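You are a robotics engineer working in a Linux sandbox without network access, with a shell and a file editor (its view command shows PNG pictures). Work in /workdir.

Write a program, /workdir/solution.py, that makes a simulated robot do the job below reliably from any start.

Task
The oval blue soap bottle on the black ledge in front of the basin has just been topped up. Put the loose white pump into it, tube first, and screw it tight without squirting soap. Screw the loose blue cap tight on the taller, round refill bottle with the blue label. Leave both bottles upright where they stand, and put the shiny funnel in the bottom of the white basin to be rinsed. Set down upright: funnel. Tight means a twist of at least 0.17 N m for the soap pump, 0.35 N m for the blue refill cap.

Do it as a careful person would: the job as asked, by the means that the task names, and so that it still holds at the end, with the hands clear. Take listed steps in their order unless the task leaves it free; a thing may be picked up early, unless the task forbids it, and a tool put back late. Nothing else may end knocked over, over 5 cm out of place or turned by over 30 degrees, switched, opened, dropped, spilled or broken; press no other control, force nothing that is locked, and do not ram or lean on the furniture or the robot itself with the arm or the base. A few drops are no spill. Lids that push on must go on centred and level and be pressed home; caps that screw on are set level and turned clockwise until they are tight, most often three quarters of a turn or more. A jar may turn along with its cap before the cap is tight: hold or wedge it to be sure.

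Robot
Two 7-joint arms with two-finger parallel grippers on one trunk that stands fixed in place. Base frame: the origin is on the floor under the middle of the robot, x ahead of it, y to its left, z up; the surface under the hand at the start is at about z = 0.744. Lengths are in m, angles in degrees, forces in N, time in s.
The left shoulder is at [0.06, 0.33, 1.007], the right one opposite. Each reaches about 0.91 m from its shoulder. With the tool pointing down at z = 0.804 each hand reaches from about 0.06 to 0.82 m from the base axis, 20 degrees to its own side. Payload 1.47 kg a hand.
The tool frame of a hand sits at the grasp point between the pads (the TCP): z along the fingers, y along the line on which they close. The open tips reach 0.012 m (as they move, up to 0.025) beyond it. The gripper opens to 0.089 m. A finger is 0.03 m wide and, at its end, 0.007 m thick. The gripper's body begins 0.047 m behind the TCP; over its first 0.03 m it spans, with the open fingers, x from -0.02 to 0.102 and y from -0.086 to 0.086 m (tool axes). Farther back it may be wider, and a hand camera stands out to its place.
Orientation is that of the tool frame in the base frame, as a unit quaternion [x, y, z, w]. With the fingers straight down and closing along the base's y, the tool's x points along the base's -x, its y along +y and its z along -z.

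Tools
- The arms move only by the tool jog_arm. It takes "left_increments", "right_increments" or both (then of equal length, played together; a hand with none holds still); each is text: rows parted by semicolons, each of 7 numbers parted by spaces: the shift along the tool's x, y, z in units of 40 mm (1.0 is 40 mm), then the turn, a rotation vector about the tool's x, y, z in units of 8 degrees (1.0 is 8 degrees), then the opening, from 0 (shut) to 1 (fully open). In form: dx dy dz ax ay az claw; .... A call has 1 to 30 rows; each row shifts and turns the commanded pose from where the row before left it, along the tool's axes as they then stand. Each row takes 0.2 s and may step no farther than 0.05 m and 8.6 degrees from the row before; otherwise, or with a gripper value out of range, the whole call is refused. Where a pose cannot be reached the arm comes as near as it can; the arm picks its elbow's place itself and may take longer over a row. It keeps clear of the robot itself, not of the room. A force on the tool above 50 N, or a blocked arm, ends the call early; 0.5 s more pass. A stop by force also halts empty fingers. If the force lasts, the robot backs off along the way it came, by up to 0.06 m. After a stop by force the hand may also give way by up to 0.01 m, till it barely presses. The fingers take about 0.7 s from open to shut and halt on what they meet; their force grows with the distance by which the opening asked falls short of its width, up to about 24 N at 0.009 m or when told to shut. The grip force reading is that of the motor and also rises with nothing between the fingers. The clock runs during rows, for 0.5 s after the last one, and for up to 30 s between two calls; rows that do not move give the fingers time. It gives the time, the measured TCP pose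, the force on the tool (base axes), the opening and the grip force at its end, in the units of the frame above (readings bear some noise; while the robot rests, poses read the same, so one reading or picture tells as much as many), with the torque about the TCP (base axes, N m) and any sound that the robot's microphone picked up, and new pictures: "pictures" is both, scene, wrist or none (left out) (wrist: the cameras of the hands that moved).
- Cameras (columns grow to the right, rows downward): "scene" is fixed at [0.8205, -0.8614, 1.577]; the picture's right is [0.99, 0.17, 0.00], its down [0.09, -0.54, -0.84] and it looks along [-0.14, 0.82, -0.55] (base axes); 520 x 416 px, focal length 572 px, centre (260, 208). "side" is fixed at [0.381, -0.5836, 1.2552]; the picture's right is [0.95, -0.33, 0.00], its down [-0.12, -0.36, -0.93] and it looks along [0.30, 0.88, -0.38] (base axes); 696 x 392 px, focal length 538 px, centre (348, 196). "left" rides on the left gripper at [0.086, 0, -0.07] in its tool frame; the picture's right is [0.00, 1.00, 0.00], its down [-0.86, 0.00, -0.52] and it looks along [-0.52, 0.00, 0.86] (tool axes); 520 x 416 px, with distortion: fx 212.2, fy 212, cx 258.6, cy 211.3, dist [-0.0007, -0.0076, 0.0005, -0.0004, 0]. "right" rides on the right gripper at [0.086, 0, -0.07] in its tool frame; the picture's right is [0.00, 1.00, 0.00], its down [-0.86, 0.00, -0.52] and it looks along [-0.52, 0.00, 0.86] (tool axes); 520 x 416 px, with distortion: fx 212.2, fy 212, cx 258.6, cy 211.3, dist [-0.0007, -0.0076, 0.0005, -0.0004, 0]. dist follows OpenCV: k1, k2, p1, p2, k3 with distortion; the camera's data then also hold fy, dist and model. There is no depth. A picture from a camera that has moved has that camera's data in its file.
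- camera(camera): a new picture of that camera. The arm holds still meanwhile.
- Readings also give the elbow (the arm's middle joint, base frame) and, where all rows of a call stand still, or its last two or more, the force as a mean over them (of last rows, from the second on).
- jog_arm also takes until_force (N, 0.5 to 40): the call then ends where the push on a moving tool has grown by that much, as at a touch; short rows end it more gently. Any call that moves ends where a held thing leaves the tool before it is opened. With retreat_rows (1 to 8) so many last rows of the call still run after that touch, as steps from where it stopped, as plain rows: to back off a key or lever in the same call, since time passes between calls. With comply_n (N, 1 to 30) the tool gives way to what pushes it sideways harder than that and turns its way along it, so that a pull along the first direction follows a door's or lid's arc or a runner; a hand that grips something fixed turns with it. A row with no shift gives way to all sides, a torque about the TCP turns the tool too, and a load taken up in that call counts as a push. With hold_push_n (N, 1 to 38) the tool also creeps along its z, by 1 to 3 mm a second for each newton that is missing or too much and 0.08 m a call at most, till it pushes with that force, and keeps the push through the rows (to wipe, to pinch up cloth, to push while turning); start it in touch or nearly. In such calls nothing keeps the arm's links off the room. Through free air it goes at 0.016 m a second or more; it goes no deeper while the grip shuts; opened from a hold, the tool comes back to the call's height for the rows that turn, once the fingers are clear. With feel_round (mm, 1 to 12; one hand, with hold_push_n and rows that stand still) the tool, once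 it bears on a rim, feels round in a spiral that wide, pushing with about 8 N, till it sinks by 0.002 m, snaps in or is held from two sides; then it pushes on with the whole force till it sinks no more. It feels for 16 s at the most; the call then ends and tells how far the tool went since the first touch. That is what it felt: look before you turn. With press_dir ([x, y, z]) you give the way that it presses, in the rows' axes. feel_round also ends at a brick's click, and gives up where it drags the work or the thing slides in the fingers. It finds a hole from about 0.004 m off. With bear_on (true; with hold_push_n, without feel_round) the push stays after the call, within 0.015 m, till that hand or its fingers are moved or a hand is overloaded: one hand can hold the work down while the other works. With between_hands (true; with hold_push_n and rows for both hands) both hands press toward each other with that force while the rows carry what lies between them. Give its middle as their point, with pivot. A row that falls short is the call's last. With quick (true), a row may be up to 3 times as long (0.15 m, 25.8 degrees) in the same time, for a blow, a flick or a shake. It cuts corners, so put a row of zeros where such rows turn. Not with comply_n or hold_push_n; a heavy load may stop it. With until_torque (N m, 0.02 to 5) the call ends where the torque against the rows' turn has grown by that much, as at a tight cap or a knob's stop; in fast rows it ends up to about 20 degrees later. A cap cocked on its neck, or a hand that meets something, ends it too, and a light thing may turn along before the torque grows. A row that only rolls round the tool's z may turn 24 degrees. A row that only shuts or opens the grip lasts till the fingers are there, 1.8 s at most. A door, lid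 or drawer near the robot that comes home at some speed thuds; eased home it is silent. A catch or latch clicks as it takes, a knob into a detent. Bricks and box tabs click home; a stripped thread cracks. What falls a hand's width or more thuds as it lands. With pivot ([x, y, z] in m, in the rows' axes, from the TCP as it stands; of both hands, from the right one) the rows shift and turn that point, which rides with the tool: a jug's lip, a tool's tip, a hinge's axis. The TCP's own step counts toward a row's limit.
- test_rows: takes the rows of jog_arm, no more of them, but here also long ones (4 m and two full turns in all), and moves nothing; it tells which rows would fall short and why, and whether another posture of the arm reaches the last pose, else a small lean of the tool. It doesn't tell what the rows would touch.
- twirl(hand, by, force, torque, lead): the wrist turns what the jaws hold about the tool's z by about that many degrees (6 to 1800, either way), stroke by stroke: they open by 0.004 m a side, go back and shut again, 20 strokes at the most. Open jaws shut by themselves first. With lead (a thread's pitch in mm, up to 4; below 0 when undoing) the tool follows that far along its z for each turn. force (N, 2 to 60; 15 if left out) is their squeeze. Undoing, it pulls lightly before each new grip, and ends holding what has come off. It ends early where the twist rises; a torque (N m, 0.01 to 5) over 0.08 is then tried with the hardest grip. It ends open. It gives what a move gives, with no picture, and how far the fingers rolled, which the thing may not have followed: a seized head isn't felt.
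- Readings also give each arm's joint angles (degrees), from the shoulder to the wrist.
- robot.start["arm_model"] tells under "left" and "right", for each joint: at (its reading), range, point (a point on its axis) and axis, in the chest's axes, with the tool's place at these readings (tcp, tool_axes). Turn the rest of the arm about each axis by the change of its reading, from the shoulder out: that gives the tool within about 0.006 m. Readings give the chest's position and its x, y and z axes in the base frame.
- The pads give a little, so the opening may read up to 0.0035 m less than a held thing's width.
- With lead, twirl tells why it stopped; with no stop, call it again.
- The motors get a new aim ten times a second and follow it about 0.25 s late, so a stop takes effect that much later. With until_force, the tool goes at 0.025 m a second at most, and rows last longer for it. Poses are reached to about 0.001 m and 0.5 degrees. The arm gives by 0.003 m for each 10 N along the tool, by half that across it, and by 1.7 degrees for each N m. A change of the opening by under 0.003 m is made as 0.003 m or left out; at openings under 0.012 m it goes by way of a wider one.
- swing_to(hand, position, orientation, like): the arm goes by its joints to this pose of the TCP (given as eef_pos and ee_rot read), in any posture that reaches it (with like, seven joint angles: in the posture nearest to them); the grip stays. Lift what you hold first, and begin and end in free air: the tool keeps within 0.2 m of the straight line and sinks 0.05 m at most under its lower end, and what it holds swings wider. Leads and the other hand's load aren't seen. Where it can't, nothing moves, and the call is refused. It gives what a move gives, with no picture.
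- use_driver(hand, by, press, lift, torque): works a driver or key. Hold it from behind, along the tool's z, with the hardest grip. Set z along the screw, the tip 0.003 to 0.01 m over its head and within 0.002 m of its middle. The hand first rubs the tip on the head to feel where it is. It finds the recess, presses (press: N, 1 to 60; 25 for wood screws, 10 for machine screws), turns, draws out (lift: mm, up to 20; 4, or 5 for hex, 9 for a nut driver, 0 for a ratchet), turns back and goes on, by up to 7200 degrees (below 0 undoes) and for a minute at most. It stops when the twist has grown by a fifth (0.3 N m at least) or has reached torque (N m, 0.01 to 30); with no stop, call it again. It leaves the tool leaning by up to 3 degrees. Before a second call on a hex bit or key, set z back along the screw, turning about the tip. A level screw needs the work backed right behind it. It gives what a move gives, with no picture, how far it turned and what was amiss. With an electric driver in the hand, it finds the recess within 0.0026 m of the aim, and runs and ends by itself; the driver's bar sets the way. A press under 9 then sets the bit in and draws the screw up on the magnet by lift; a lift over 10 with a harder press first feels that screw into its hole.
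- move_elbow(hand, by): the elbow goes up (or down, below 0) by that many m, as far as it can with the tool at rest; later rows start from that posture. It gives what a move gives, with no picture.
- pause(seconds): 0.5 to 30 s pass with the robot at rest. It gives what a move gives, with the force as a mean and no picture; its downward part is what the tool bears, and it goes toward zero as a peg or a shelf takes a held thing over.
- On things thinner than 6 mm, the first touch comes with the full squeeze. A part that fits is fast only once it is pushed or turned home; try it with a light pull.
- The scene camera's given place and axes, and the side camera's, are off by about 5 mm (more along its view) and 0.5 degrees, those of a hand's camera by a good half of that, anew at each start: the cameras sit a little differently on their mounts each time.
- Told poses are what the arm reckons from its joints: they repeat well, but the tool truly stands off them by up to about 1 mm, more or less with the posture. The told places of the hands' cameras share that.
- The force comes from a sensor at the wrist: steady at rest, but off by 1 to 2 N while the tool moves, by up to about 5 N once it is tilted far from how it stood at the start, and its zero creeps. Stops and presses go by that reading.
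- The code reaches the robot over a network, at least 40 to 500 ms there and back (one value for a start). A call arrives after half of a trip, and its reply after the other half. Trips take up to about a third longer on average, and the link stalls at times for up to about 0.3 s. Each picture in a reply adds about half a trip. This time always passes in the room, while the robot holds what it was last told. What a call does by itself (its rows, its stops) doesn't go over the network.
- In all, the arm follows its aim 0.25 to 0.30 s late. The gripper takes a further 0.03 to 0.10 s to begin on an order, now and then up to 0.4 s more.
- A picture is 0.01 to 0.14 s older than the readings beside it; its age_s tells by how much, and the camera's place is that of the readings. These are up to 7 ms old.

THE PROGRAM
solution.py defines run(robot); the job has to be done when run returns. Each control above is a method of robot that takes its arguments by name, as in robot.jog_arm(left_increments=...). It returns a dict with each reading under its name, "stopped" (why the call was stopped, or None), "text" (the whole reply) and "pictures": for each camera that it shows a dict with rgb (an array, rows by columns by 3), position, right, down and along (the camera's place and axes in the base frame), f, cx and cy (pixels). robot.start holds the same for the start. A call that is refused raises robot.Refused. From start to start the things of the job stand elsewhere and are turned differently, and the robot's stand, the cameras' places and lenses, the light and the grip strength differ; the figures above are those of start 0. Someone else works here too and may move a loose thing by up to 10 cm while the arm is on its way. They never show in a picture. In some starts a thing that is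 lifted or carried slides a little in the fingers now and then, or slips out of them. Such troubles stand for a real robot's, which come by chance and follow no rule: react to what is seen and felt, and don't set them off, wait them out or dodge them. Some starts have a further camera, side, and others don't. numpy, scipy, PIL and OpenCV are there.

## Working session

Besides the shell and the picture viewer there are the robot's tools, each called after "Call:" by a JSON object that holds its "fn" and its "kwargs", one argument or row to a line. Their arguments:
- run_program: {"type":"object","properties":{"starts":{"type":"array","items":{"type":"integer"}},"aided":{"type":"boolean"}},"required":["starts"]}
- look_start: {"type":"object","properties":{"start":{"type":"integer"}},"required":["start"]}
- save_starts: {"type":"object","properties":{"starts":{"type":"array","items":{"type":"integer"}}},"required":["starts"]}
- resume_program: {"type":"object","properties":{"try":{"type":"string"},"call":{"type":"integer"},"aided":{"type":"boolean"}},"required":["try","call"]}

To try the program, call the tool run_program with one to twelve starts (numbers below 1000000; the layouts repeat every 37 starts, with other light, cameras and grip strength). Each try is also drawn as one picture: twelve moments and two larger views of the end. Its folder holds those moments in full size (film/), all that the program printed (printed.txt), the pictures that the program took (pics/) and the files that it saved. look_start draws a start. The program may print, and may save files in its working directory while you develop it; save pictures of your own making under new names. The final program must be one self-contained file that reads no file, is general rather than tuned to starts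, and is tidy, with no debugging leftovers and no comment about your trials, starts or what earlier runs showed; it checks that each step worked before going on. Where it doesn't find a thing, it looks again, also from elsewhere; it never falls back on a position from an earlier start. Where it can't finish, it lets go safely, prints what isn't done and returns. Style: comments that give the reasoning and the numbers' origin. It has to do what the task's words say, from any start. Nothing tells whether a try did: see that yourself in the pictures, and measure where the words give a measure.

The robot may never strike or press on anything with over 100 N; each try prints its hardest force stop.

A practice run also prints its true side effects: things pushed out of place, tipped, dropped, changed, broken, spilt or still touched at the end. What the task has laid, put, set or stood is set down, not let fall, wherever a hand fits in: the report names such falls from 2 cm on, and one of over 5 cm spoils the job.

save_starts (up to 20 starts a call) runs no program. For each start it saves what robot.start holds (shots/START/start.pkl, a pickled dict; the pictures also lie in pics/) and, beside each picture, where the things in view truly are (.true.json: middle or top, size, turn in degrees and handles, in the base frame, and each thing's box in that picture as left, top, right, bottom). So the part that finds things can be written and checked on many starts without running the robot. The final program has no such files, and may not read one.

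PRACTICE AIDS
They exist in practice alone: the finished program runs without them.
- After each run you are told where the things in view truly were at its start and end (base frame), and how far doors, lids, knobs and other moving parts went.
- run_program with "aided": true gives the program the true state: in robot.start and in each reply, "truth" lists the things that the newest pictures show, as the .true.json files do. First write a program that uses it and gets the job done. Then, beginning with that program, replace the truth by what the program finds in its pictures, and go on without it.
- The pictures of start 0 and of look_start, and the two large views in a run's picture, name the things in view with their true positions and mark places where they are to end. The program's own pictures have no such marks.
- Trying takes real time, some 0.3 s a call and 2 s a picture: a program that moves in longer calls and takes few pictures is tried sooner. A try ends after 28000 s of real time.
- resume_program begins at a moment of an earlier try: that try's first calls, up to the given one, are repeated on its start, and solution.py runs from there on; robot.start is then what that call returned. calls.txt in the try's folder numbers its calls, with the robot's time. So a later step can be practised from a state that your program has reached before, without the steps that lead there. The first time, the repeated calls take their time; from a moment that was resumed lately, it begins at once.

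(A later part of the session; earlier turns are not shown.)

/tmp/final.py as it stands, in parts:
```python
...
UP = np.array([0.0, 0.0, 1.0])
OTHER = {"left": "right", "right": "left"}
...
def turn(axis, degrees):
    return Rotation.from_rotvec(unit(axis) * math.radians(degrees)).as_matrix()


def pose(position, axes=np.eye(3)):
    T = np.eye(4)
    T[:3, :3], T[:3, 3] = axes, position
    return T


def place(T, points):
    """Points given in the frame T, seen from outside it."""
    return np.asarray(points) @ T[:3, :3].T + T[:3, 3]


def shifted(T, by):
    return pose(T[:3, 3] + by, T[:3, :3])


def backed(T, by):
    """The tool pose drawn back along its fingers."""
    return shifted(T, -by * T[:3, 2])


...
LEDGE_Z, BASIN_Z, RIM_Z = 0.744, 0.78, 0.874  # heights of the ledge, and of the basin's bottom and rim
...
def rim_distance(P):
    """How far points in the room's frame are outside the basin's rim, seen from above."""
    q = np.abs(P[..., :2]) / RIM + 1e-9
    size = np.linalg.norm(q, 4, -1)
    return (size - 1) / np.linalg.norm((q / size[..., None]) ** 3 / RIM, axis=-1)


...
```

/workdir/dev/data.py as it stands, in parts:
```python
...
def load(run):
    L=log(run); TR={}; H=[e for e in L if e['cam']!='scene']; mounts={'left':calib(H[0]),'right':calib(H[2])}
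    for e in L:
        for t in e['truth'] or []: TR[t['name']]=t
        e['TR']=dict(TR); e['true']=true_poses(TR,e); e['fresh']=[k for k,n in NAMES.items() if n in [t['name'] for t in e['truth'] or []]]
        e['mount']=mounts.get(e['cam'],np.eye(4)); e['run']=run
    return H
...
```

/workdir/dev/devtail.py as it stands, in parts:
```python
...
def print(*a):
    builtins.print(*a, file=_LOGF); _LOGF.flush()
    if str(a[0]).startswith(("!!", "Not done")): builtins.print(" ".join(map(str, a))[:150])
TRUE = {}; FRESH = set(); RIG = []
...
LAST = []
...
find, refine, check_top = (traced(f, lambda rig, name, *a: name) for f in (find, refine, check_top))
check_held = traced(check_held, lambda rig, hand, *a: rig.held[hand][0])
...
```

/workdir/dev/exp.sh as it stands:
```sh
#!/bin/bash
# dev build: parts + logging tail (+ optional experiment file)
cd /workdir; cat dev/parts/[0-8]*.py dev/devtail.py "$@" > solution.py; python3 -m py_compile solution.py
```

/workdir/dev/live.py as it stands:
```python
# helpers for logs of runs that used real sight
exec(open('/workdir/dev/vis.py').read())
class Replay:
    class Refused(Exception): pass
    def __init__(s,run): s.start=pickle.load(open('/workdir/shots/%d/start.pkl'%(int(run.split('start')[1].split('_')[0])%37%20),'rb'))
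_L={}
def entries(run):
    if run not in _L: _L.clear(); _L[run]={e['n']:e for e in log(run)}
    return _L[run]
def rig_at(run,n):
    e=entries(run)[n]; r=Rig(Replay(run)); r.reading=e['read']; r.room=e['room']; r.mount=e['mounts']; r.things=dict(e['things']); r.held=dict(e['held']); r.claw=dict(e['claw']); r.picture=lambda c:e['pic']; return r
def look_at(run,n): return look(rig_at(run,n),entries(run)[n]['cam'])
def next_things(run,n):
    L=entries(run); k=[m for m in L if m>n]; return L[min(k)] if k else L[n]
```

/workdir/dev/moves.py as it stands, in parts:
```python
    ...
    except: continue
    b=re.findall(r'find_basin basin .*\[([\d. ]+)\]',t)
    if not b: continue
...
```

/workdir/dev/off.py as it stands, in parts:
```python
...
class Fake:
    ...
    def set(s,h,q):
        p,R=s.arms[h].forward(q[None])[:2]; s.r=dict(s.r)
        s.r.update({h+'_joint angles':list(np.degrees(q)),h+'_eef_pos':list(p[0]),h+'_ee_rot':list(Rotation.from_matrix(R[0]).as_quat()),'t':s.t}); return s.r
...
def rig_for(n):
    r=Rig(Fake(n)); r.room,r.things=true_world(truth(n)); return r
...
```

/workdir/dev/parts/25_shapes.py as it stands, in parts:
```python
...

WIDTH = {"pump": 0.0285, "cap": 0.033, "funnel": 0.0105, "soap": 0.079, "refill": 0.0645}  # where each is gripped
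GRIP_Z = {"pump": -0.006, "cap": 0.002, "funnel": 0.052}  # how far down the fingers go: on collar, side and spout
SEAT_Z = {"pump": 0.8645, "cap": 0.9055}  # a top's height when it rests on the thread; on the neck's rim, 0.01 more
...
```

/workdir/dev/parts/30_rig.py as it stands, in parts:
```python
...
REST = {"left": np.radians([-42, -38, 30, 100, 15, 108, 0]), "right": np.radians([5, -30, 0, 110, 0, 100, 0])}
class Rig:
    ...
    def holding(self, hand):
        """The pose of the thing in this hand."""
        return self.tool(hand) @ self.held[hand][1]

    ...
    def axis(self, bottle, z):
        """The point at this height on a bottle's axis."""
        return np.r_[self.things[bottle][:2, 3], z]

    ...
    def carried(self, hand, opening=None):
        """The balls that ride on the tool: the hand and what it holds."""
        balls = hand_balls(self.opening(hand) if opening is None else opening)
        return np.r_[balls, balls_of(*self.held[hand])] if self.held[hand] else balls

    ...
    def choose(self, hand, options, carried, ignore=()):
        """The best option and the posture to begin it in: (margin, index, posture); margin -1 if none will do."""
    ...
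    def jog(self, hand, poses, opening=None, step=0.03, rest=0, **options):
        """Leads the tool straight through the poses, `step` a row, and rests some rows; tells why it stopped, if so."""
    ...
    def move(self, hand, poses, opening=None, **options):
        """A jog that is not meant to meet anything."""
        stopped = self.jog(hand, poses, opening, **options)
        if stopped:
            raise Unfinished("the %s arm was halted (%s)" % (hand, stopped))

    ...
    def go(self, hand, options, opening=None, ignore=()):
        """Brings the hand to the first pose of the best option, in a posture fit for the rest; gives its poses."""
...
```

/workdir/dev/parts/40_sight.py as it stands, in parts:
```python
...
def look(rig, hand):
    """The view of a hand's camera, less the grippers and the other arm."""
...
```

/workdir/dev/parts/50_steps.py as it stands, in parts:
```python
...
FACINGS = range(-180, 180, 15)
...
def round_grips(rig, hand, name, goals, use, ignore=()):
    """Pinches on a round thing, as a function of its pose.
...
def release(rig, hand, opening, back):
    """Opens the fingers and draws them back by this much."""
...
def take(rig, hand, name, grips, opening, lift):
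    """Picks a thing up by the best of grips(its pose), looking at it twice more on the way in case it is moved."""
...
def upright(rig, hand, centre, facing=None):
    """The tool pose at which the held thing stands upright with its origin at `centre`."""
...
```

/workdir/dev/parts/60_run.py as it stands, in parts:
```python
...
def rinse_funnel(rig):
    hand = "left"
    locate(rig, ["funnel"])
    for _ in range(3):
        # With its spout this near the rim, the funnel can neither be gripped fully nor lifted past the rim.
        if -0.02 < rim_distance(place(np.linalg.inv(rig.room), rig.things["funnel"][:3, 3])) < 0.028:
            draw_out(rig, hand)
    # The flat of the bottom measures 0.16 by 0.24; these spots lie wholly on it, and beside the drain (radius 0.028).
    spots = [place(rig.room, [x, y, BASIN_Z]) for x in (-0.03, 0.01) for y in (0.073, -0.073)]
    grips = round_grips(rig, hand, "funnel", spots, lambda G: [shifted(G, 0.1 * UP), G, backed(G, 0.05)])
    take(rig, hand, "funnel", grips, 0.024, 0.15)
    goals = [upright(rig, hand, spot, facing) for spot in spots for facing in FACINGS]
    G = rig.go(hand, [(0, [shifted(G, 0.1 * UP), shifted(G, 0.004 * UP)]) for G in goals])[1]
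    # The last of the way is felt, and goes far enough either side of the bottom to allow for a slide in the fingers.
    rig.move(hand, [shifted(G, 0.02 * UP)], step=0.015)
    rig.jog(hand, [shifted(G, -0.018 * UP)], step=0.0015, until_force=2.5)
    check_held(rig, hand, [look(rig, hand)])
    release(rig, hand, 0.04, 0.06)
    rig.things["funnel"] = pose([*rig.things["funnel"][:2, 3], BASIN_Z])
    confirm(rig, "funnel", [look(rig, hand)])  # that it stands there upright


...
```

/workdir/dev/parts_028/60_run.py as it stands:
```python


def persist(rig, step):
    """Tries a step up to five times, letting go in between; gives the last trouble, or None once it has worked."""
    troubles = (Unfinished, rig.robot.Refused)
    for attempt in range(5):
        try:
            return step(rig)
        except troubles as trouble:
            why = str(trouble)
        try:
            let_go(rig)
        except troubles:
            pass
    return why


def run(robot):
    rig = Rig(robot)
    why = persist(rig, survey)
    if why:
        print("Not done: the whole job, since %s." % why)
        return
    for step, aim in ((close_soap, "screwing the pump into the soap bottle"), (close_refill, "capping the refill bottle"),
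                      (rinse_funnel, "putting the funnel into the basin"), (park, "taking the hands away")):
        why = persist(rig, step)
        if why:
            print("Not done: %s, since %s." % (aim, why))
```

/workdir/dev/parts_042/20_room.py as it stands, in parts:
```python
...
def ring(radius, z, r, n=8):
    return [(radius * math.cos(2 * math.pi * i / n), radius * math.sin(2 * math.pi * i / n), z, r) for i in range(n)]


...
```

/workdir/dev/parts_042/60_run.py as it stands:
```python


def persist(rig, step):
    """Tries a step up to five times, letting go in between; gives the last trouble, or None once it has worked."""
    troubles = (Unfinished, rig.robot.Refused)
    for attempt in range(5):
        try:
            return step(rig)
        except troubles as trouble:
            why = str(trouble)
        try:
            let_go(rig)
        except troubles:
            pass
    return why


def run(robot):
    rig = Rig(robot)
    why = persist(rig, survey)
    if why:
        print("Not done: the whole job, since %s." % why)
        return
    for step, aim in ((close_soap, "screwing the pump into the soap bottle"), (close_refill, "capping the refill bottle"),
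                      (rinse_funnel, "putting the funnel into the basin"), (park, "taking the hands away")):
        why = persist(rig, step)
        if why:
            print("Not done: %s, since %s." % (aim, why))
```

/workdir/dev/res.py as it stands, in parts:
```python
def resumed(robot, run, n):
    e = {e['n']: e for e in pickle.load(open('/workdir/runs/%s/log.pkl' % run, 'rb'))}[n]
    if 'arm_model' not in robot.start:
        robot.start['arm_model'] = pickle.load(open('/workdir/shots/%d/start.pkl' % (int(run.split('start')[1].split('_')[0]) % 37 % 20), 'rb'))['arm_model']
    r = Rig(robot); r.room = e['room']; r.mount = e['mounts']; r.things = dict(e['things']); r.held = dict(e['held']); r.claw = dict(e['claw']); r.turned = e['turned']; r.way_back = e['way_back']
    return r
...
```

```bash
cd /workdir; grep -n "check_held" runs/052_start193/log.txt | cut -c1-150;  sed -n '/== rinse_funnel/,$p' runs/052_start193/log.txt | cut -c1-200 | sed 's/ q \[[^]]*\]//' | head -32
```

```text
69:   check_held pump 0.57/233 0.57/235 [0.5143 0.2074 0.9879] az -92 tilt 0.9 d [-0.5 -0.3 -3.3] ERR [ 0.9  0.4 -0.6] tilt 0 
73:   check_held pump 0.57/235 [0.5155 0.2025 0.9829] az -91 tilt 0.5 d [-0.2  0.1  0.2] ERR [ 1.   0.5 -0.6] tilt 1 
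77:   check_held pump 0.58/222 [0.5162 0.2007 0.9583] az -91 tilt 0.2 d [-0.2 -0.  -0.1] ERR [ 0.6  0.1 -0.2] tilt 1 
81:   check_held pump 0.55/193 [0.5143 0.2073 0.9204] az -92 tilt 0.4 d [-0.7 -0.1  0.7] ERR [-0.3 -0.2 -0.1] tilt 1 
86:   check_held pump 0.54/173 [0.5172 0.2065 0.8854] az -92 tilt 0.5 d [ 0.6  0.  -0.5] ERR [-0.4  0.5 -1.1] tilt 1 
89:   check_held pump 0.53/167 [0.5161 0.208  0.8796] az -91 tilt 0.3 d [ 0.5  0.1 -0.5] ERR [ 1.   0.  -0.9] tilt 1 
95:   check_held pump 0.51/171 [0.5149 0.2078 0.8633] az -90 tilt 1.5 d [0.2 0.1 0.2] ERR [ 0.5  0.8 -1.2] tilt 0 
202:   check_held cap 0.54/151 [0.5344 0.0194 0.927 ] az 135 tilt 2.1 d [-0.7  0.   1.5] ERR [0.4 0.4 0. ] tilt 1 
206:   check_held cap 0.54/163 [0.535  0.0188 0.9208] az 135 tilt 0.7 d [-0.1  0.2 -0.1] ERR [-1.  -0.2 -0.2] tilt 2 
211:   check_held cap 0.61/207 [0.5364 0.0194 0.9059] az 135 tilt 1.4 d [0.5 0.2 0.3] ERR [-0.6  0.4 -1.1] tilt 0 
280:   check_held funnel 0.54/105 [0.7334 0.1461 0.7814] az -60 tilt 0.9 d [-0.7 -0.1 -1.2] ERR [-1.   0.3 -1.6] tilt 0 
== rinse_funnel cpu 21
== take left funnel cpu 24
#190 326.1 jog_arm left  [0.537, 0.0203, 0.9564]  F [0.1, 0.2, -0.6] M [-0.04, 0.0, 0.01] w 0.0236 0.0  
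#191 328.4 swing_to left  [0.3927, -0.0674, 1.0909] dq 1 F [-0.1, -0.1, 0.0] M [0.0, -0.02, 0.0] w 0.0236 0.0  
#192 330.4 swing_to left  [0.5913, 0.2191, 0.971] dq 3 F [0.3, -0.1, -0.3] M [0.04, 0.03, 0.0] w 0.0236 0.0  
#193 332.5 swing_to left  [0.5291, 0.3656, 0.8814] dq 2 F [0.3, 0.1, -0.6] M [-0.01, 0.05, 0.0] w 0.0236 0.1  
#194 334.1 jog_arm left  [0.5277, 0.3664, 0.8802]  F [0.3, -0.2, -0.8] M [0.03, 0.05, 0.02] w 0.0236 0.1  
#195 snap left 
   refine funnel 0.66/105 [0.5494 0.3753 0.744 ] az 0 tilt 0.0 d [ 0.9 -2.3  0. ] ERR [-0.7 -0.2 -0. ] tilt 0 
#196 336.6 jog_arm left {'until_force': 5} [0.5415, 0.3705, 0.8421]  F [0.3, -0.3, -0.3] M [0.05, 0.05, 0.02] w 0.0236 0.0  
#197 snap left 
   refine funnel 0.64/97 [0.5498 0.3753 0.744 ] az 0 tilt 0.0 d [ 0.4 -0.   0. ] ERR [-0.3 -0.2 -0. ] tilt 0 
#198 338.2 jog_arm left {'until_force': 5} [0.5483, 0.3735, 0.8238]  F [0.3, -0.1, -0.3] M [0.02, 0.06, 0.01] w 0.0236 0.0  
#199 339.2 jog_arm left  [0.5482, 0.3735, 0.8239]  F [0.3, 0.1, -0.5] M [0.0, 0.05, 0.01] w 0.0109 27.6  
#200 343.6 jog_arm left  [0.547, 0.3733, 0.9836]  F [-0.1, 0.1, -0.7] M [0.0, 0.0, -0.01] w 0.0109 27.7  
#201 348.4 jog_arm left  [0.7335, 0.1486, 0.9596]  F [0.6, -0.2, -0.6] M [0.03, 0.05, -0.01] w 0.0109 27.4  
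#202 350.0 jog_arm left  [0.7324, 0.1468, 0.9592]  F [0.5, 0.0, -0.6] M [0.01, 0.04, -0.02] w 0.0109 27.4  
#203 351.8 jog_arm left  [0.7318, 0.1467, 0.8838]  F [0.0, 0.0, -0.1] M [0.0, -0.02, -0.01] w 0.0109 27.5  
#204 355.7 jog_arm left {'until_force': 2.5} [0.7321, 0.1474, 0.8625]  F [0.0, 0.0, -0.1] M [0.02, -0.03, 0.0] w 0.0109 27.8 stopped in row 17 (left hand): the forc
#205 snap left 
   check_held funnel 0.54/105 [0.7334 0.1461 0.7814] az -60 tilt 0.9 d [-0.7 -0.1 -1.2] ERR [-1.   0.3 -1.6] tilt 0 
#206 357.1 jog_arm left  [0.7321, 0.1473, 0.8624]  F [0.3, -0.1, -0.5] M [0.02, 0.01, -0.01] w 0.0396 0.0  
#207 358.2 jog_arm left  [0.714, 0.1566, 0.9188]  F [0.7, 0.0, -0.1] M [0.02, 0.09, -0.02] w 0.0399 0.1  
#208 snap left 
   refine funnel 0.52/103 [0.7324 0.1431 0.78  ] az 0 tilt 0.0 d [-0.9 -2.9  0. ] ERR [-1.9 -1.6 -1. ] tilt 4 
== let_go cpu 26
#209 360.6 jog_arm left  [0.7145, 0.1571, 0.968]  F [0.6, -0.3, -0.3] M [0.04, 0.06, -0.01] w 0.0399 0.1  
#210 362.1 swing_to left  [0.6212, 0.1727, 1.0519] dq 0 F [0.4, -0.2, -0.5] M [0.02, 0.06, 0.01] w 0.0396 0.0  
#211 363.5 swing_to left  [0.495, 0.2076, 1.163] dq 3 F [0.4, -0.5, -0.5] M [0.05, 0.07, 0.03] w 0.0399 0.1  
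#212 365.1 swing_to left  [0.3495, 0.2727, 1.2279] dq 0 F [0.4, -0.3, -0.5] M [0.02, 0.06, 0.01] w 0.0399 0.0  
#213 369.1 jog_arm right  [0.4824, -0.0333, 0.9688]  F [-0.4, 0.3, -0.1] M [-0.02, 0.06, -0.09] w 0.0887 0.0  
#214 370.7 swing_to right  [0.4934, -0.0073, 0.9807] dq 1 F [0.0, 0.1, 0.1] M [-0.04, 0.06, -0.03] w 0.0887 0.1  
```

```bash
cd /workdir; for r in 046_start166 042_start123 035_start78 046_start186; do echo $r; sed -n '/== take left funnel/,$p' runs/$r/log.txt | grep -E "w 0.0(0|1)[0-9]* 2|check_held" | sed 's/ q \[[^]]*\]//; s/F \[.*\] w/w/' | cut -c1-150; done; cat runs/04[125]*/log.txt | grep -E "(confirm|refine) funnel.*0.78 +\]" | grep -o "tilt [0-9]* $" | sort | uniq -c
```

```text
046_start166
#189 337.6 jog_arm left  [0.4907, 0.4393, 0.8237]  w 0.0108 24.9  
#190 342.0 jog_arm left  [0.4905, 0.4395, 0.9829]  w 0.0108 24.9  
#191 345.5 swing_to left  [0.5944, 0.255, 1.0583] dq 1 w 0.0108 24.7  
#192 346.9 swing_to left  [0.6762, 0.1086, 1.0894] dq 2 w 0.0108 25.3  
#193 348.8 swing_to left  [0.7323, 0.2876, 0.9605] dq 1 w 0.0104 24.7  
#194 350.4 jog_arm left  [0.7314, 0.2918, 0.9585]  w 0.0104 25.1  
#195 352.0 jog_arm left  [0.7312, 0.2896, 0.8841]  w 0.0101 24.6  
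#196 354.6 jog_arm left {'until_force': 2.5} [0.7322, 0.2894, 0.8737]  w 0.0101 25.1 stopped in row 10 (left hand): the force on the tool changed by a
   check_held funnel 0.36/43 0.39/39 [0.7379 0.2955 0.782 ] az -15 tilt 0.2 d [  0.4   1.3 -12. ]  
042_start123
#233 494.3 jog_arm left  [0.6737, 0.3948, 0.8236]  w 0.0109 27.9  
#234 499.1 jog_arm left  [0.6735, 0.3921, 0.9828]  w 0.0101 28.2  
#235 501.8 swing_to left  [0.7001, 0.3321, 0.9992] dq 0 w 0.0101 27.7  
#236 503.5 swing_to left  [0.7335, 0.2542, 1.0378] dq 1 w 0.0101 27.7  
#237 505.7 swing_to left  [0.804, 0.2233, 0.9835] dq 3 w 0.0101 27.8  
#238 508.0 swing_to left  [0.8803, 0.247, 0.9603] dq 4 w 0.0101 28.2  
#239 509.1 jog_arm left  [0.8803, 0.246, 0.9591]  w 0.0101 28.2  
#240 511.4 jog_arm left  [0.8801, 0.2477, 0.8832]  w 0.0101 28.0  
#241 514.5 jog_arm left {'until_force': 2.5} [0.8794, 0.2478, 0.8726]  w 0.0101 27.8 stopped in row 11 (left hand): the force on the tool changed by a
   check_held funnel 0.50/60 0.49/61 [0.8872 0.244  0.7833] az -105 tilt 0.5 d [ 0.8 -0.2 -9.7] ERR [ 0.4 -0.4  0.3] tilt 1 
035_start78
#212 373.8 jog_arm left  [0.5113, 0.4285, 0.8247]  w 0.0105 28.2  
#213 378.3 jog_arm left  [0.5112, 0.428, 0.9845]  w 0.0105 27.7  
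#214 382.7 jog_arm left  [0.7332, 0.1488, 0.9619]  w 0.0099 28.1  
#215 383.5 jog_arm left  [0.733, 0.1483, 0.9603]  w 0.0099 27.8  
#216 385.3 jog_arm left  [0.7327, 0.149, 0.8841]  w 0.0099 27.8  
#217 388.1 jog_arm left {'until_force': 2.5} [0.733, 0.1492, 0.8716]  w 0.0099 27.9 stopped in row 11 (left hand): the force on the tool changed by as
   check_held funnel 0.53/95 0.55/96 [0.7345 0.1476 0.7822] az -75 tilt 0.8 d [-0.3  0.1 -8.7] ERR [-0.9  0.1 -0.8] tilt 1 
046_start186
#215 423.9 jog_arm left  [0.6248, 0.3985, 0.8115]  w 0.0107 28.3  
#216 425.0 jog_arm left  [0.6248, 0.3985, 0.8115]  w 0.0107 27.7  
#217 428.1 jog_arm left {'until_force': 6} [0.5704, 0.3936, 0.8124]  w 0.0107 27.6  
#229 450.4 jog_arm left  [0.5874, 0.3893, 0.8265]  w 0.0104 27.9  
#230 456.0 jog_arm left  [0.5882, 0.3909, 0.9833]  w 0.0104 28.0  
#231 458.3 swing_to left  [0.6783, 0.3089, 1.0072] dq 1 w 0.0104 28.2  
#232 460.7 swing_to left  [0.7721, 0.2194, 1.0647] dq 0 w 0.0104 27.7  
#233 462.4 swing_to left  [0.7831, 0.295, 0.9616] dq 2 w 0.0104 27.2  
#234 463.5 jog_arm left  [0.7826, 0.2959, 0.9615]  w 0.0104 28.2  
#235 465.7 jog_arm left  [0.7819, 0.2957, 0.8856]  w 0.0104 28.5  
#236 469.4 jog_arm left {'until_force': 2.5} [0.7829, 0.2947, 0.869]  w 0.0104 28.2 stopped in row 15 (left hand): the force on the tool changed by as
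   check_held funnel 0.53/86 0.54/85 [0.7867 0.2922 0.7815] az -91 tilt 0.3 d [-1.3  0.4 -6. ]  
     12 tilt 3 
     23 tilt 4 
      1 tilt 5 
```

```bash
cd /workdir; cat > /tmp/mc.py <<'E'
exec(open('/workdir/dev/off.py').read())
z=float(sys.argv[1]); GRIP_Z['funnel']=z
rng=np.random.default_rng(1); out=[]
for n in (148,152,151,150,149,130):
    r=rig_for(n)
    for h in OTHER: r.robot.set(h,REST[h])
    r.reading=r.robot.r
    r.things['pump']=pose(r.axis('soap',0.86),turn(UP,100)); r.things['cap']=pose(r.axis('refill',0.901))
    spots=[place(r.room,[x,y,BASIN_Z]) for x in (-0.03,0.01) for y in (0.073,-0.073)]
    grips=round_grips(r,'left','funnel',spots,lambda G:[shifted(G,0.1*UP),G,backed(G,0.05)])
    row=[]
    while len(row)<16:
        p=np.array([rng.uniform(-.285,-.165),rng.uniform(.06,.238),LEDGE_Z])
        if not 0.028<=rim_distance(p)<(0.05 if len(row)<10 else 1): continue
        T=pose(place(r.room,p)); r.things['funnel']=T
        opts=[(pen,[b,G,b,shifted(b,.12*UP)]) for pen,G in grips(T) for b in (backed(G,.06),shifted(backed(G,.03),.05*UP))]
        row.append(r.choose('left',opts,r.carried('left',.024),['funnel'])[0]*1000)
    print(z,n,np.round(row).astype(int),flush=True)
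E
(python3 /tmp/mc.py 0.052 > /tmp/a.txt &  python3 /tmp/mc.py 0.046 > /tmp/b.txt; wait); cat /tmp/a.txt /tmp/b.txt
```

```text
0.052 148 [19 20 20 20 20 16 18 17 16 18 20 13 20 20 20 19]
0.052 152 [20 20 17 19 20 18 20 20 20 20 20 20 20 20 20 20]
0.052 151 [14 17 20 20 20 20 20 20 14 18 20 20 20 20 20 20]
0.052 150 [20 20 15 20 20 10 20 17 18 20 20 20 20 20 20 20]
0.052 149 [15 20 18 20 12 17 20 20 10 11 20 13 20 20 20 20]
0.052 130 [20 13 20 17 20 20 14 18 20 19 20 20 20 20 20 20]
0.046 148 [16 19 20 20 20 17 20 14 16 19 19 10 20 20 20 18]
0.046 152 [20 20 18 19 20 18 20 20 20 20 20 20 20 20 20 20]
0.046 151 [18 14 20 20 20 20 20 20 14 19 20 20 20 20 20 20]
0.046 150 [20 19 16 20 20 11 20 15 19 20 20 20 20 20 20 20]
0.046 149 [15 20 15 20 13 15 20 20 10 11 20 15 20 20 20 20]
0.046 130 [20 16 20 18 20 20 14 18 20 19 20 20 20 20 20 20]
```

```bash
cd /workdir; python3 - <<'E'
import sys,json,glob,re,numpy as np
sys.path.insert(0,'dev'); from rep import rep
rep('25_shapes.py','"funnel": 0.0105, "soap"','"funnel": 0.011, "soap"')
rep('25_shapes.py','"funnel": 0.052}','"funnel": 0.046}')
j=json.load(open(glob.glob('shots/148/pics/*scene.true.json')[0]))
print({k:v for k,v in j.items() if k!='things'})
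for t in j['things']:
    if t['name'] in('basin','funnel'): print(t)
R={}
for d in sorted(glob.glob('runs/04[125]_*')):
    t=open(d+'/log.txt').read(); B=np.array(re.findall(r'find_basin basin .*\[([\d. ]+)\]',t)[-1].split(),float)
    m=re.findall(r'(?:confirm|refine) funnel \S+ \[([\d. ]+) 0.78 +\].*ERR \[([-\d. ]+)\] tilt (\d+)',t)
    if m:
        p=np.array(m[-1][0].split(),float)-B; R.setdefault((round(p[0]/.04+.75),int(np.sign(p[1]))),[]).append((int(m[-1][2]),float(m[-1][1].split()[2])))
print(R)
E
cat dev/res.py; grep -n "== rinse_funnel" -A3 runs/052_start193/log.txt | cut -c1-100;  grep -n "snap" runs/052_start193/log.txt | tail -6
```

```text
{'time_s': 0.0}
{'name': 'funnel', 'centre': [0.718, 0.34, 0.783], 'size': [0.084, 0.071, 0.078], 'yaw': -15.0, 'tilt': 0, 'foot_top_z': [0.744, 0.822], 'box': [242, 175, 274, 208]}
{'name': 'basin', 'top': [0.916, 0.17, 0.78], 'size': [0.24, 0.16], 'yaw': -90.0}
{(0, -1): [(4, -2.0), (3, -1.0), (3, -1.0), (4, -2.0), (4, -2.0), (4, -2.0), (4, -2.0), (4, -1.0), (4, -1.0), (4, -1.0), (3, -1.0), (3, -1.0), (4, -2.0), (3, -1.0), (4, -1.0), (3, -1.0), (4, -1.0)], (0, 1): [(3, -1.0), (4, -2.0), (3, -1.0), (3, 0.0), (5, -2.0), (4, -1.0), (4, -2.0), (4, -1.0), (4, -1.0), (4, -1.0), (3, -2.0), (3, -1.0), (3, -1.0), (4, -1.0), (4, -1.0), (4, -2.0), (4, -2.0), (4, -1.0)], (1, -1): [(4, -1.0)]}


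def resumed(robot, run, n):
    e = {e['n']: e for e in pickle.load(open('/workdir/runs/%s/log.pkl' % run, 'rb'))}[n]
    if 'arm_model' not in robot.start:
        robot.start['arm_model'] = pickle.load(open('/workdir/shots/%d/start.pkl' % (int(run.split('start')[1].split('_')[0]) % 37 % 20), 'rb'))['arm_model']
    r = Rig(robot); r.room = e['room']; r.mount = e['mounts']; r.things = dict(e['things']); r.held = dict(e['held']); r.claw = dict(e['claw']); r.turned = e['turned']; r.way_back = e['way_back']
    return r
def run(robot):
    note_truth(robot.start)
    try: experiment(robot)
    finally: print('cpu', time.process_time()); pickle.dump(LOG, open("log.pkl", "wb"))
260:== rinse_funnel cpu 21
261-== take left funnel cpu 24
262-#190 326.1 jog_arm left  [0.537, 0.0203, 0.9564] q [-22, 57, 89, 88, -58, 91, -130]  F [0.1, 0.2
263-#191 328.4 swing_to left  [0.3927, -0.0674, 1.0909] q [-36, 20, 98, 100, -21, 73, -80] dq 1 F [-
236:#172 snap right 
257:#189 snap right 
267:#195 snap left 
270:#197 snap left 
279:#205 snap left 
283:#208 snap left 
```

```bash
cd /workdir; cat > /tmp/e1.py <<'E'


def experiment(robot):
    rig = resumed(robot, '052_start193', 189); hand = 'left'
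    for xy in [(0, 0), (0.008, 0.006), (-0.05, 0), (0, 0.05), (0, -0.085), (0.045, 0.0), (0,0)]:
        spots = [place(rig.room, [*xy, BASIN_Z])]
        grips = round_grips(rig, hand, "funnel", spots, lambda G: [shifted(G, 0.1 * UP), G, backed(G, 0.05)])
        take(rig, hand, "funnel", grips, 0.024, 0.15 if rig.things['funnel'][2, 3] < 0.77 else 0.04)
        goals = [upright(rig, hand, spot, facing) for spot in spots for facing in FACINGS]
        G = rig.go(hand, [(0, [shifted(G, 0.1 * UP), shifted(G, 0.004 * UP)]) for G in goals])[1]
        rig.move(hand, [shifted(G, 0.02 * UP)], step=0.015)
        rig.jog(hand, [shifted(G, -0.018 * UP)], step=0.0015, until_force=2.5)
        check_held(rig, hand, [look(rig, hand)]); z = rig.holding(hand)[2, 3]
        release(rig, hand, 0.04, 0.06)
        rig.things["funnel"] = pose([*rig.things["funnel"][:2, 3], BASIN_Z])
        LAST.clear(); refine(rig, "funnel", [look(rig, hand)])
        t = TRUE['funnel']; print("!!", xy, "touch z %.4f" % z, t['centre'], t['tilt'], t['foot_top_z'], LAST)
E
dev/exp.sh dev/res.py /tmp/e1.py
```

```text
(no output)
```

Call:
{"fn": "resume_program", "kwargs": {
  "try": "052_start193",
  "call": 189,
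  "aided": true
}}

```text
start 193: the program crashed; ended at 357 s after 20 calls; force stops 0; side effects: none; picture: runs/053_start193/film.png
truly, at the start (base frame, m): blue soap bottle middle [0.516, 0.207, 0.805], turned -96.0 degrees; soap refill bottle middle [0.536, 0.019, 0.83], turned -118.0 degrees; funnel middle [0.55, 0.382, 0.783], turned 91.0 degrees; basin top [0.766, 0.22, 0.78], turned -90.0 degrees; blue refill cap middle [0.5, 0.29, 0.753], turned -90.0 degrees; soap pump head middle [0.504, 0.089, 0.755], slid to -0.0 (shut 0.0, open 0.011); soap pump middle [0.538, 0.165, 0.758], turned -19.0 degrees; spare pump head middle [0.521, -0.401, 0.895], slid to -0.0 (shut 0.0, open 0.011)
truly, at the end (base frame, m): blue soap bottle middle [0.514, 0.209, 0.805], turned -96.0 degrees; soap refill bottle middle [0.536, 0.019, 0.83], turned -119.0 degrees; funnel middle [0.77, 0.221, 0.817], turned 16.0 degrees; basin top [0.766, 0.22, 0.78], turned -90.0 degrees; blue refill cap middle [0.536, 0.019, 0.91], turned -149.0 degrees; tap knob middle [0.869, 0.216, 1.034], turned to 0.0 degrees (shut 0.0, open 90.0); soap pump head middle [0.513, 0.217, 0.895], slid to -0.0 (shut 0.0, open 0.011); soap pump middle [0.514, 0.209, 0.813], turned -175.0 degrees
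truly, parts that move: soap pump head slides from 0 (shut) to 11 (open) mm: -0 at the start, -0 to -0 on the way, -0 at the end; spare pump head slides from 0 (shut) to 11 (open) mm: -0 at the start, -0 to -0 on the way, -0 at the end; tap knob turns from 0 (shut) to 90 (open) degrees: 0 at the start, 0 to 0 on the way, 0 at the end
!! (0, 0) touch z 0.7835 [0.77, 0.221, 0.817] 1 [0.778, 0.857] ['0.46/107']
Traceback (most recent call last):
  File "solution.py", line 1500, in run
    try: experiment(robot)
         ~~~~~~~~~~^^^^^^^
  File "solution.py", line 1509, in experiment
    take(rig, hand, "funnel", grips, 0.024, 0.15 if rig.things['funnel'][2, 3] < 0.77 else 0.04)
    ~~~~^^^^^^^^^^^^^^^^^^^^^^^^^^^^^^^^^^^^^^^^^^^^^^^^^^^^^^^^^^^^^^^^^^^^^^^^^^^^^^^^^^^^^^^^
  File "solution.py", line 1476, in g
    try: r = f(rig, *a)
             ~^^^^^^^^^
  File "solution.py", line 1060, in take
    before, G = rig.go(hand, options, opening, [name])[:2]
                ~~~~~~^^^^^^^^^^^^^^^^^^^^^^^^^^^^^^^^
  File "solution.py", line 599, in go
    raise Unfinished("the %s arm finds no free way" % hand)
<run_path>.Unfinished: the left arm finds no free way
```

```bash
cd /workdir; sed -i 's/backed(G, 0.05)\])$/backed(G, 0.05)], ["funnel"])/' /tmp/e1.py; grep -c '"funnel"\])' /tmp/e1.py; dev/exp.sh dev/res.py /tmp/e1.py; tail -12 runs/053_start193/log.txt | cut -c1-220 | sed 's/ q \[[^]]*\]//'
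```

```text
1
#14 348.4 jog_arm left  [0.7626, 0.2208, 0.8791]  F [1.0, -0.2, -0.2] M [0.04, 0.11, -0.04] w 0.0112 27.7  
#15 352.8 jog_arm left {'until_force': 2.5} [0.7623, 0.2206, 0.8541]  F [0.1, -0.1, 0.2] M [0.02, 0.0, -0.02] w 0.0112 27.8 stopped in row 19 (left hand): the force on the tool changed
#16 snap left 
   check_held funnel 0.53/122 [0.7633 0.2182 0.7835] az -75 tilt 0.7 d [-0.2 -0.7  4.5] ERR [-0.5 -1.   4.5] tilt 0 
#17 354.2 jog_arm left  [0.7623, 0.2206, 0.8541]  F [0.2, -0.1, -0.3] M [0.03, -0.01, -0.01] w 0.0399 0.0  
#18 355.3 jog_arm left  [0.7479, 0.2356, 0.9109]  F [0.3, 0.1, -0.3] M [-0.01, 0.01, -0.03] w 0.0399 0.1  
#19 snap left 
   refine funnel 0.46/107 [0.7625 0.218  0.78  ] az 0 tilt 0.0 d [-0.8 -0.2  0. ] ERR [-1.2 -1.2  2. ] tilt 1 
!! (0, 0) touch z 0.7835 [0.77, 0.221, 0.817] 1 [0.778, 0.857] ['0.46/107']
== take left funnel cpu 3
#20 356.7 jog_arm left  [0.748, 0.2355, 0.9106]  F [0.5, 0.1, -0.4] M [0.0, 0.03, -0.03] w 0.024 0.1  
cpu 3.021072848
```

Call:
{"fn": "resume_program", "kwargs": {
  "try": "052_start193",
  "call": 189,
  "aided": true
}}

```text
start 193: the program ran to its end; ended at 528 s after 130 calls; force stops 0; side effects: none; picture: runs/054_start193/film.png
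truly, at the start (base frame, m): blue soap bottle middle [0.516, 0.207, 0.805], turned -96.0 degrees; soap refill bottle middle [0.536, 0.019, 0.83], turned -118.0 degrees; funnel middle [0.55, 0.382, 0.783], turned 91.0 degrees; basin top [0.766, 0.22, 0.78], turned -90.0 degrees; blue refill cap middle [0.5, 0.29, 0.753], turned -90.0 degrees; soap pump head middle [0.504, 0.089, 0.755], slid to -0.0 (shut 0.0, open 0.011); soap pump middle [0.538, 0.165, 0.758], turned -19.0 degrees; spare pump head middle [0.521, -0.401, 0.895], slid to -0.0 (shut 0.0, open 0.011)
truly, at the end (base frame, m): blue soap bottle middle [0.514, 0.209, 0.805], turned -96.0 degrees; soap refill bottle middle [0.536, 0.019, 0.83], turned -119.0 degrees; funnel middle [0.759, 0.222, 0.817], turned 162.0 degrees; basin top [0.766, 0.22, 0.78], turned -90.0 degrees; blue refill cap middle [0.536, 0.019, 0.91], turned -149.0 degrees; tap knob middle [0.869, 0.216, 1.034], turned to 0.0 degrees (shut 0.0, open 90.0); soap pump head middle [0.513, 0.217, 0.895], slid to -0.0 (shut 0.0, open 0.011); soap pump middle [0.514, 0.209, 0.813], turned -175.0 degrees; clear spare bottle middle [0.53, -0.4, 0.805], turned -82.0 degrees; bar of soap middle [0.645, -0.385, 0.759], turned -80.0 degrees
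truly, parts that move: soap pump head slides from 0 (shut) to 11 (open) mm: -0 at the start, -0 to -0 on the way, -0 at the end; spare pump head slides from 0 (shut) to 11 (open) mm: -0 at the start, -0 to -0 on the way, -0 at the end; tap knob turns from 0 (shut) to 90 (open) degrees: 0 at the start, 0 to 0 on the way, 0 at the end
!! (0, 0) touch z 0.7852 [0.771, 0.221, 0.817] 1 [0.777, 0.857] ['0.52/107']
!! (0.008, 0.006) touch z 0.7789 [0.781, 0.221, 0.817] 2 [0.777, 0.858] ['0.54/102']
!! (-0.05, 0) touch z 0.7826 [0.721, 0.216, 0.819] 5 [0.777, 0.861] ['0.54/103']
!! (0, 0.05) touch z 0.7814 [0.763, 0.264, 0.818] 3 [0.777, 0.859] ['0.51/105']
!! (0, -0.085) touch z 0.7836 [0.76, 0.136, 0.82] 4 [0.779, 0.862] ['0.51/105']
!! (0.045, 0.0) touch z 0.7825 [0.803, 0.218, 0.818] 5 [0.776, 0.861] ['0.45/104']
!! (0, 0) touch z 0.7863 [0.759, 0.222, 0.817] 1 [0.777, 0.857] ['0.47/98']
```

```bash
cd /workdir; cat > /tmp/mc.py <<'E'
exec(open('/workdir/dev/off.py').read())
rng=np.random.default_rng(1)
for bx,by in eval(sys.argv[1]):
    r=rig_for(152); D=pose([bx,by,0])@np.linalg.inv(r.room); r.room=D@r.room; r.things={k:D@T for k,T in r.things.items()}
    for h in OTHER: r.robot.set(h,REST[h])
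    r.reading=r.robot.r
    r.things['pump']=pose(r.axis('soap',0.86),turn(UP,100)); r.things['cap']=pose(r.axis('refill',0.901))
    spots=[place(r.room,[0,0,BASIN_Z])]
    grips=round_grips(r,'left','funnel',spots,lambda G:[shifted(G,0.1*UP),G,backed(G,0.05)],['funnel'])
    pens=np.array([p for p,G in grips(np.eye(4))][::24])*1000
    row=[]
    while len(row)<8:
        p=np.array([rng.uniform(-.285,-.165),rng.uniform(.06,.238),LEDGE_Z])
        if not 0.028<=rim_distance(p)<(0.05 if len(row)<5 else 1): continue
        T=pose(place(r.room,p)); r.things['funnel']=T
        opts=[(pen,[b,G,b,shifted(b,.12*UP)]) for pen,G in grips(T) for b in (backed(G,.06),shifted(backed(G,.03),.05*UP))]
        row.append(r.choose('left',opts,r.carried('left',.024),['funnel'])[0]*1000)
    print(bx,by,pens.round(),np.round(row).astype(int),flush=True)
E
(python3 /tmp/mc.py "[(.766,.17),(.766,.27),(.816,.22),(.866,.27),(.716,.22)]" > /tmp/a.txt &  python3 /tmp/mc.py "[(.916,.17),(.916,.27),(.916,.12),(.966,.17),(.966,.27)]" > /tmp/b.txt; wait); cat /tmp/a.txt /tmp/b.txt
cat > /tmp/ob.py <<'E'
exec(open('/workdir/dev/live.py').read())
import re
LAST=[]
_s=shows
def shows(e,l):
    LAST.append(round(float(e.mean()),2) if len(e)>=25 else -1); return _s(e,l)
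A=[];B=[]
for d in sorted(glob.glob('/workdir/runs/04[56]_*')):
    run=d.split('/')[-1]; E=entries(run); n=max(E); r=rig_at(run,n); v=look_at(run,n)
    T=r.things['funnel']; LAST.clear(); refine(r,'funnel',[v]); B.append(LAST[0])
    n=[k for k in sorted(E) if E[k]['cam']=='left'][1]; room=r.room; r=rig_at(run,n); r.room=room; v=look_at(run,n)
    r.things={'funnel':pose(place(room,[0,0,BASIN_Z]))}; LAST.clear(); refine(r,'funnel',[v]); A.append(LAST[0])
print('empty',sorted(A)); print('true',sorted(B))
E
python3 /tmp/ob.py
```

```text
0.766 0.17 [5. 4. 5. 6.] [16 20 20 20 20 20 20 17]
0.766 0.27 [3. 4. 5. 6.] [20 14 20 19 19 20 20 20]
0.816 0.22 [13.  4.  5.  6.] [20 16 19 20 20 20 20 18]
0.866 0.27 [6. 5. 6.] [20 20 20 20 18 15 20 20]
0.716 0.22 [9. 2. 4. 5. 6.] [20 20 20 20 20 20 20 19]
0.916 0.17 [] [-1000 -1000 -1000 -1000 -1000 -1000 -1000 -1000]
0.916 0.27 [12.] [19 14 16 19 20 20 19 20]
0.916 0.12 [] [-1000 -1000 -1000 -1000 -1000 -1000 -1000 -1000]
0.966 0.17 [] [-1000 -1000 -1000 -1000 -1000 -1000 -1000 -1000]
0.966 0.27 [] [-1000 -1000 -1000 -1000 -1000 -1000 -1000 -1000]
empty [0.33, 0.34, 0.36, 0.37, 0.38, 0.38, 0.4, 0.41, 0.41, 0.43, 0.43, 0.44, 0.45, 0.46, 0.46, 0.46, 0.51, 0.51, 0.51, 0.52, 0.52, 0.54, 0.56, 0.58]
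true [0.42, 0.43, 0.46, 0.49, 0.5, 0.5, 0.5, 0.5, 0.5, 0.51, 0.52, 0.52, 0.52, 0.52, 0.52, 0.53, 0.53, 0.53, 0.53, 0.54, 0.54, 0.54, 0.55, 0.57]
```

```bash
cd /workdir; cat > /tmp/mc.py <<'E'
exec(open('/workdir/dev/off.py').read())
for bx,by in eval(sys.argv[1]):
    r=rig_for(152); D=pose([bx,by,0])@np.linalg.inv(r.room); r.room=D@r.room; r.things={k:D@T for k,T in r.things.items()}
    for h in OTHER: r.robot.set(h,REST[h])
    r.reading=r.robot.r
    r.things['pump']=pose(r.axis('soap',0.86),turn(UP,100)); r.things['cap']=pose(r.axis('refill',0.901))
    out=[]
    for xs in ((-0.03,0.01),(-0.042,)):
        spots=[place(r.room,[x,y,BASIN_Z]) for x in xs for y in (.073,-.073)]
        grips=round_grips(r,'left','funnel',spots,lambda G:[shifted(G,0.1*UP),G,backed(G,0.05)],['funnel'])
        out.append([(int(round(math.degrees(math.acos(-G[2,2])))),int(1000*p)) for p,G in grips(np.eye(4))][::24])
    print(bx,by,out,flush=True)
E
(python3 /tmp/mc.py "[(.916,.17),(.916,.22),(.916,.27),(.716,.17)]" > /tmp/a.txt &  python3 /tmp/mc.py "[(.916,.12),(.966,.17),(.966,.27),(.966,.22)]" > /tmp/b.txt; wait); cat /tmp/a.txt /tmp/b.txt; python3 - <<'E'
import glob,json,collections
C=collections.Counter()
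for n in range(148,168):
    for f in glob.glob(f'/workdir/shots/{n}/pics/*scene.true.json'):
        C[tuple([t for t in json.load(open(f))['things'] if t['name']=='basin'][0]['top'][:2])]+=1
print(C)
E
```

```text
0.916 0.17 [[(35, 15), (50, 13), (60, 18)], [(35, 9), (50, 13)]]
0.916 0.22 [[(35, 13), (50, 11), (60, 18)], [(35, 7), (50, 12)]]
0.916 0.27 [[(35, 12), (50, 13), (60, 18)], [(35, 7), (50, 12)]]
0.716 0.17 [[(0, 0), (20, 2), (35, 3), (50, 5), (60, 6), (70, 13)], [(0, 0), (20, 2), (35, 3), (50, 5), (60, 6), (70, 19)]]
0.916 0.12 [[(50, 18), (60, 18)], [(35, 13)]]
0.966 0.17 [[], []]
0.966 0.27 [[], []]
0.966 0.22 [[], []]
Counter({(0.766, 0.22): 9, (0.916, 0.17): 4, (0.816, 0.22): 2, (0.866, 0.22): 2, (0.766, 0.27): 2, (0.816, 0.27): 1})
```

```bash
cd /workdir; cat > /tmp/mc.py <<'E'
exec(open('/workdir/dev/off.py').read())
for bx,by in eval(sys.argv[1]):
    r=rig_for(152); D=pose([bx,by,0])@np.linalg.inv(r.room); r.room=D@r.room; r.things={k:D@T for k,T in r.things.items()}
    for h in OTHER: r.robot.set(h,REST[h])
    r.reading=r.robot.r
    r.things['pump']=pose(r.axis('soap',0.86),turn(UP,100)); r.things['cap']=pose(r.axis('refill',0.901))
    for x,y in ((-.03,.073),(-.03,.06),(-.04,.055),(-.05,.045),(-.065,0.02)):
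        spots=[place(r.room,[x,s*y,BASIN_Z]) for s in (1,-1)]
        grips=round_grips(r,'left','funnel',spots,lambda G:[shifted(G,0.1*UP),G,backed(G,0.05)],['funnel'])
        P=[(int(round(math.degrees(math.acos(-G[2,2])))),p) for p,G in grips(np.eye(4))][::24]
        print(bx,by,(x,y),[(l,int(round(20-1000*p+l*.1))) for l,p in P],flush=True)
E
(python3 /tmp/mc.py "[(.916,.17),(.766,.22)]" > /tmp/a.txt &  python3 /tmp/mc.py "[(.916,.12),(.966,.22)]" > /tmp/b.txt; wait); cat /tmp/a.txt /tmp/b.txt; for r in 046_start160 046_start161 046_start185 045_start154; do sed -n '/== take left funnel/,$p' runs/$r/log.txt | grep "2.5}" | cut -c1-120; done
```

```text
0.916 0.17 (-0.03, 0.073) [(35, 8), (50, 9)]
0.916 0.17 (-0.03, 0.06) [(35, 7), (50, 9)]
0.916 0.17 (-0.04, 0.055) [(35, 12), (50, 13)]
0.916 0.17 (-0.05, 0.045) [(35, 15), (50, 8), (60, 7)]
0.916 0.17 (-0.065, 0.02) [(35, 16), (50, 9)]
0.766 0.22 (-0.03, 0.073) [(20, 20), (35, 20), (50, 20), (60, 20), (70, 6)]
0.766 0.22 (-0.03, 0.06) [(20, 20), (35, 20), (50, 20), (60, 20)]
0.766 0.22 (-0.04, 0.055) [(0, 9), (20, 20), (35, 20), (50, 20), (60, 19)]
0.766 0.22 (-0.05, 0.045) [(0, 13), (20, 20), (35, 20), (50, 20), (60, 20)]
0.766 0.22 (-0.065, 0.02) [(0, 16), (20, 20), (35, 20), (50, 20), (60, 20)]
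0.916 0.12 (-0.03, 0.073) [(50, 7)]
0.916 0.12 (-0.03, 0.06) [(50, 9)]
0.916 0.12 (-0.04, 0.055) [(35, 8), (50, 9)]
0.916 0.12 (-0.05, 0.045) [(35, 12), (50, 8), (60, 7)]
0.916 0.12 (-0.065, 0.02) [(35, 15), (50, 7)]
0.966 0.22 (-0.03, 0.073) []
0.966 0.22 (-0.03, 0.06) []
0.966 0.22 (-0.04, 0.055) []
0.966 0.22 (-0.05, 0.045) []
0.966 0.22 (-0.065, 0.02) []
#217 411.6 jog_arm left {'until_force': 2.5} [0.8799, 0.2463, 0.8618] q [17, 61, -25, 61, 82, 33, -79]  F [-0.1, 0.0, 1.
#205 402.7 jog_arm left {'until_force': 2.5} [0.8783, 0.1024, 0.8629] q [39, 76, -57, 53, 104, 38, -63]  F [0.0, -0.2, 0
#216 416.6 jog_arm left {'until_force': 2.5} [0.8803, 0.2456, 0.8618] q [17, 61, -24, 61, 83, 33, -80]  F [0.6, -0.3, -0
#216 422.2 jog_arm left {'until_force': 2.5} [0.8803, 0.2453, 0.8616] q [24, 65, -40, 61, 95, 40, -79]  F [-0.3, -0.3, 0
```

```bash
cd /workdir; python3 - <<'E'
import sys
sys.path.insert(0,'dev'); from rep import rep
rep('60_run.py','''    # The flat of the bottom measures 0.16 by 0.24; these spots lie wholly on it, and beside the drain (radius 0.028).
    spots = [place(rig.room, [x, y, BASIN_Z]) for x in (-0.03, 0.01) for y in (0.073, -0.073)]
    grips = round_grips(rig, hand, "funnel", spots, lambda G: [shifted(G, 0.1 * UP), G, backed(G, 0.05)])
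''','''    # The flat of the bottom measures 0.16 by 0.24. At these spots the funnel (radius 0.036) stands wholly on it and
    # beside the drain (0.028), where it can be told from the drain's ring. The nearer ones are for a long reach.
    spots = [place(rig.room, [x, y, BASIN_Z]) for x in (-0.025, -0.042) for y in (0.06, -0.06)]
    grips = round_grips(rig, hand, "funnel", spots, lambda G: [shifted(G, 0.1 * UP), G, backed(G, 0.05)], ["funnel"])
''')
rep('60_run.py','''    goals = [upright(rig, hand, spot, facing) for spot in spots for facing in FACINGS]
    G = rig.go(hand, [(0, [shifted(G, 0.1 * UP), shifted(G, 0.004 * UP)]) for G in goals])[1]
    # The last of the way is felt, and goes far enough either side of the bottom to allow for a slide in the fingers.
    rig.move(hand, [shifted(G, 0.02 * UP)], step=0.015)
''','''    G = rig.go(hand, [(penalty, [shifted(G, 0.1 * UP), shifted(G, 0.004 * UP)])
                      for spot, penalty in zip(spots, (0, 0, 0.003, 0.003))
                      for facing in FACINGS for G in [upright(rig, hand, spot, facing)]])[1]
    # The last of the way is felt, and goes far enough either side of the bottom to allow for a slide in the fingers.
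    rig.move(hand, [shifted(G, 0.025 * UP)], step=0.015)
''')
E
awk 'length>120{print FILENAME": "FNR}' dev/parts/*.py; dev/exp.sh
```

```text
(no output)
```

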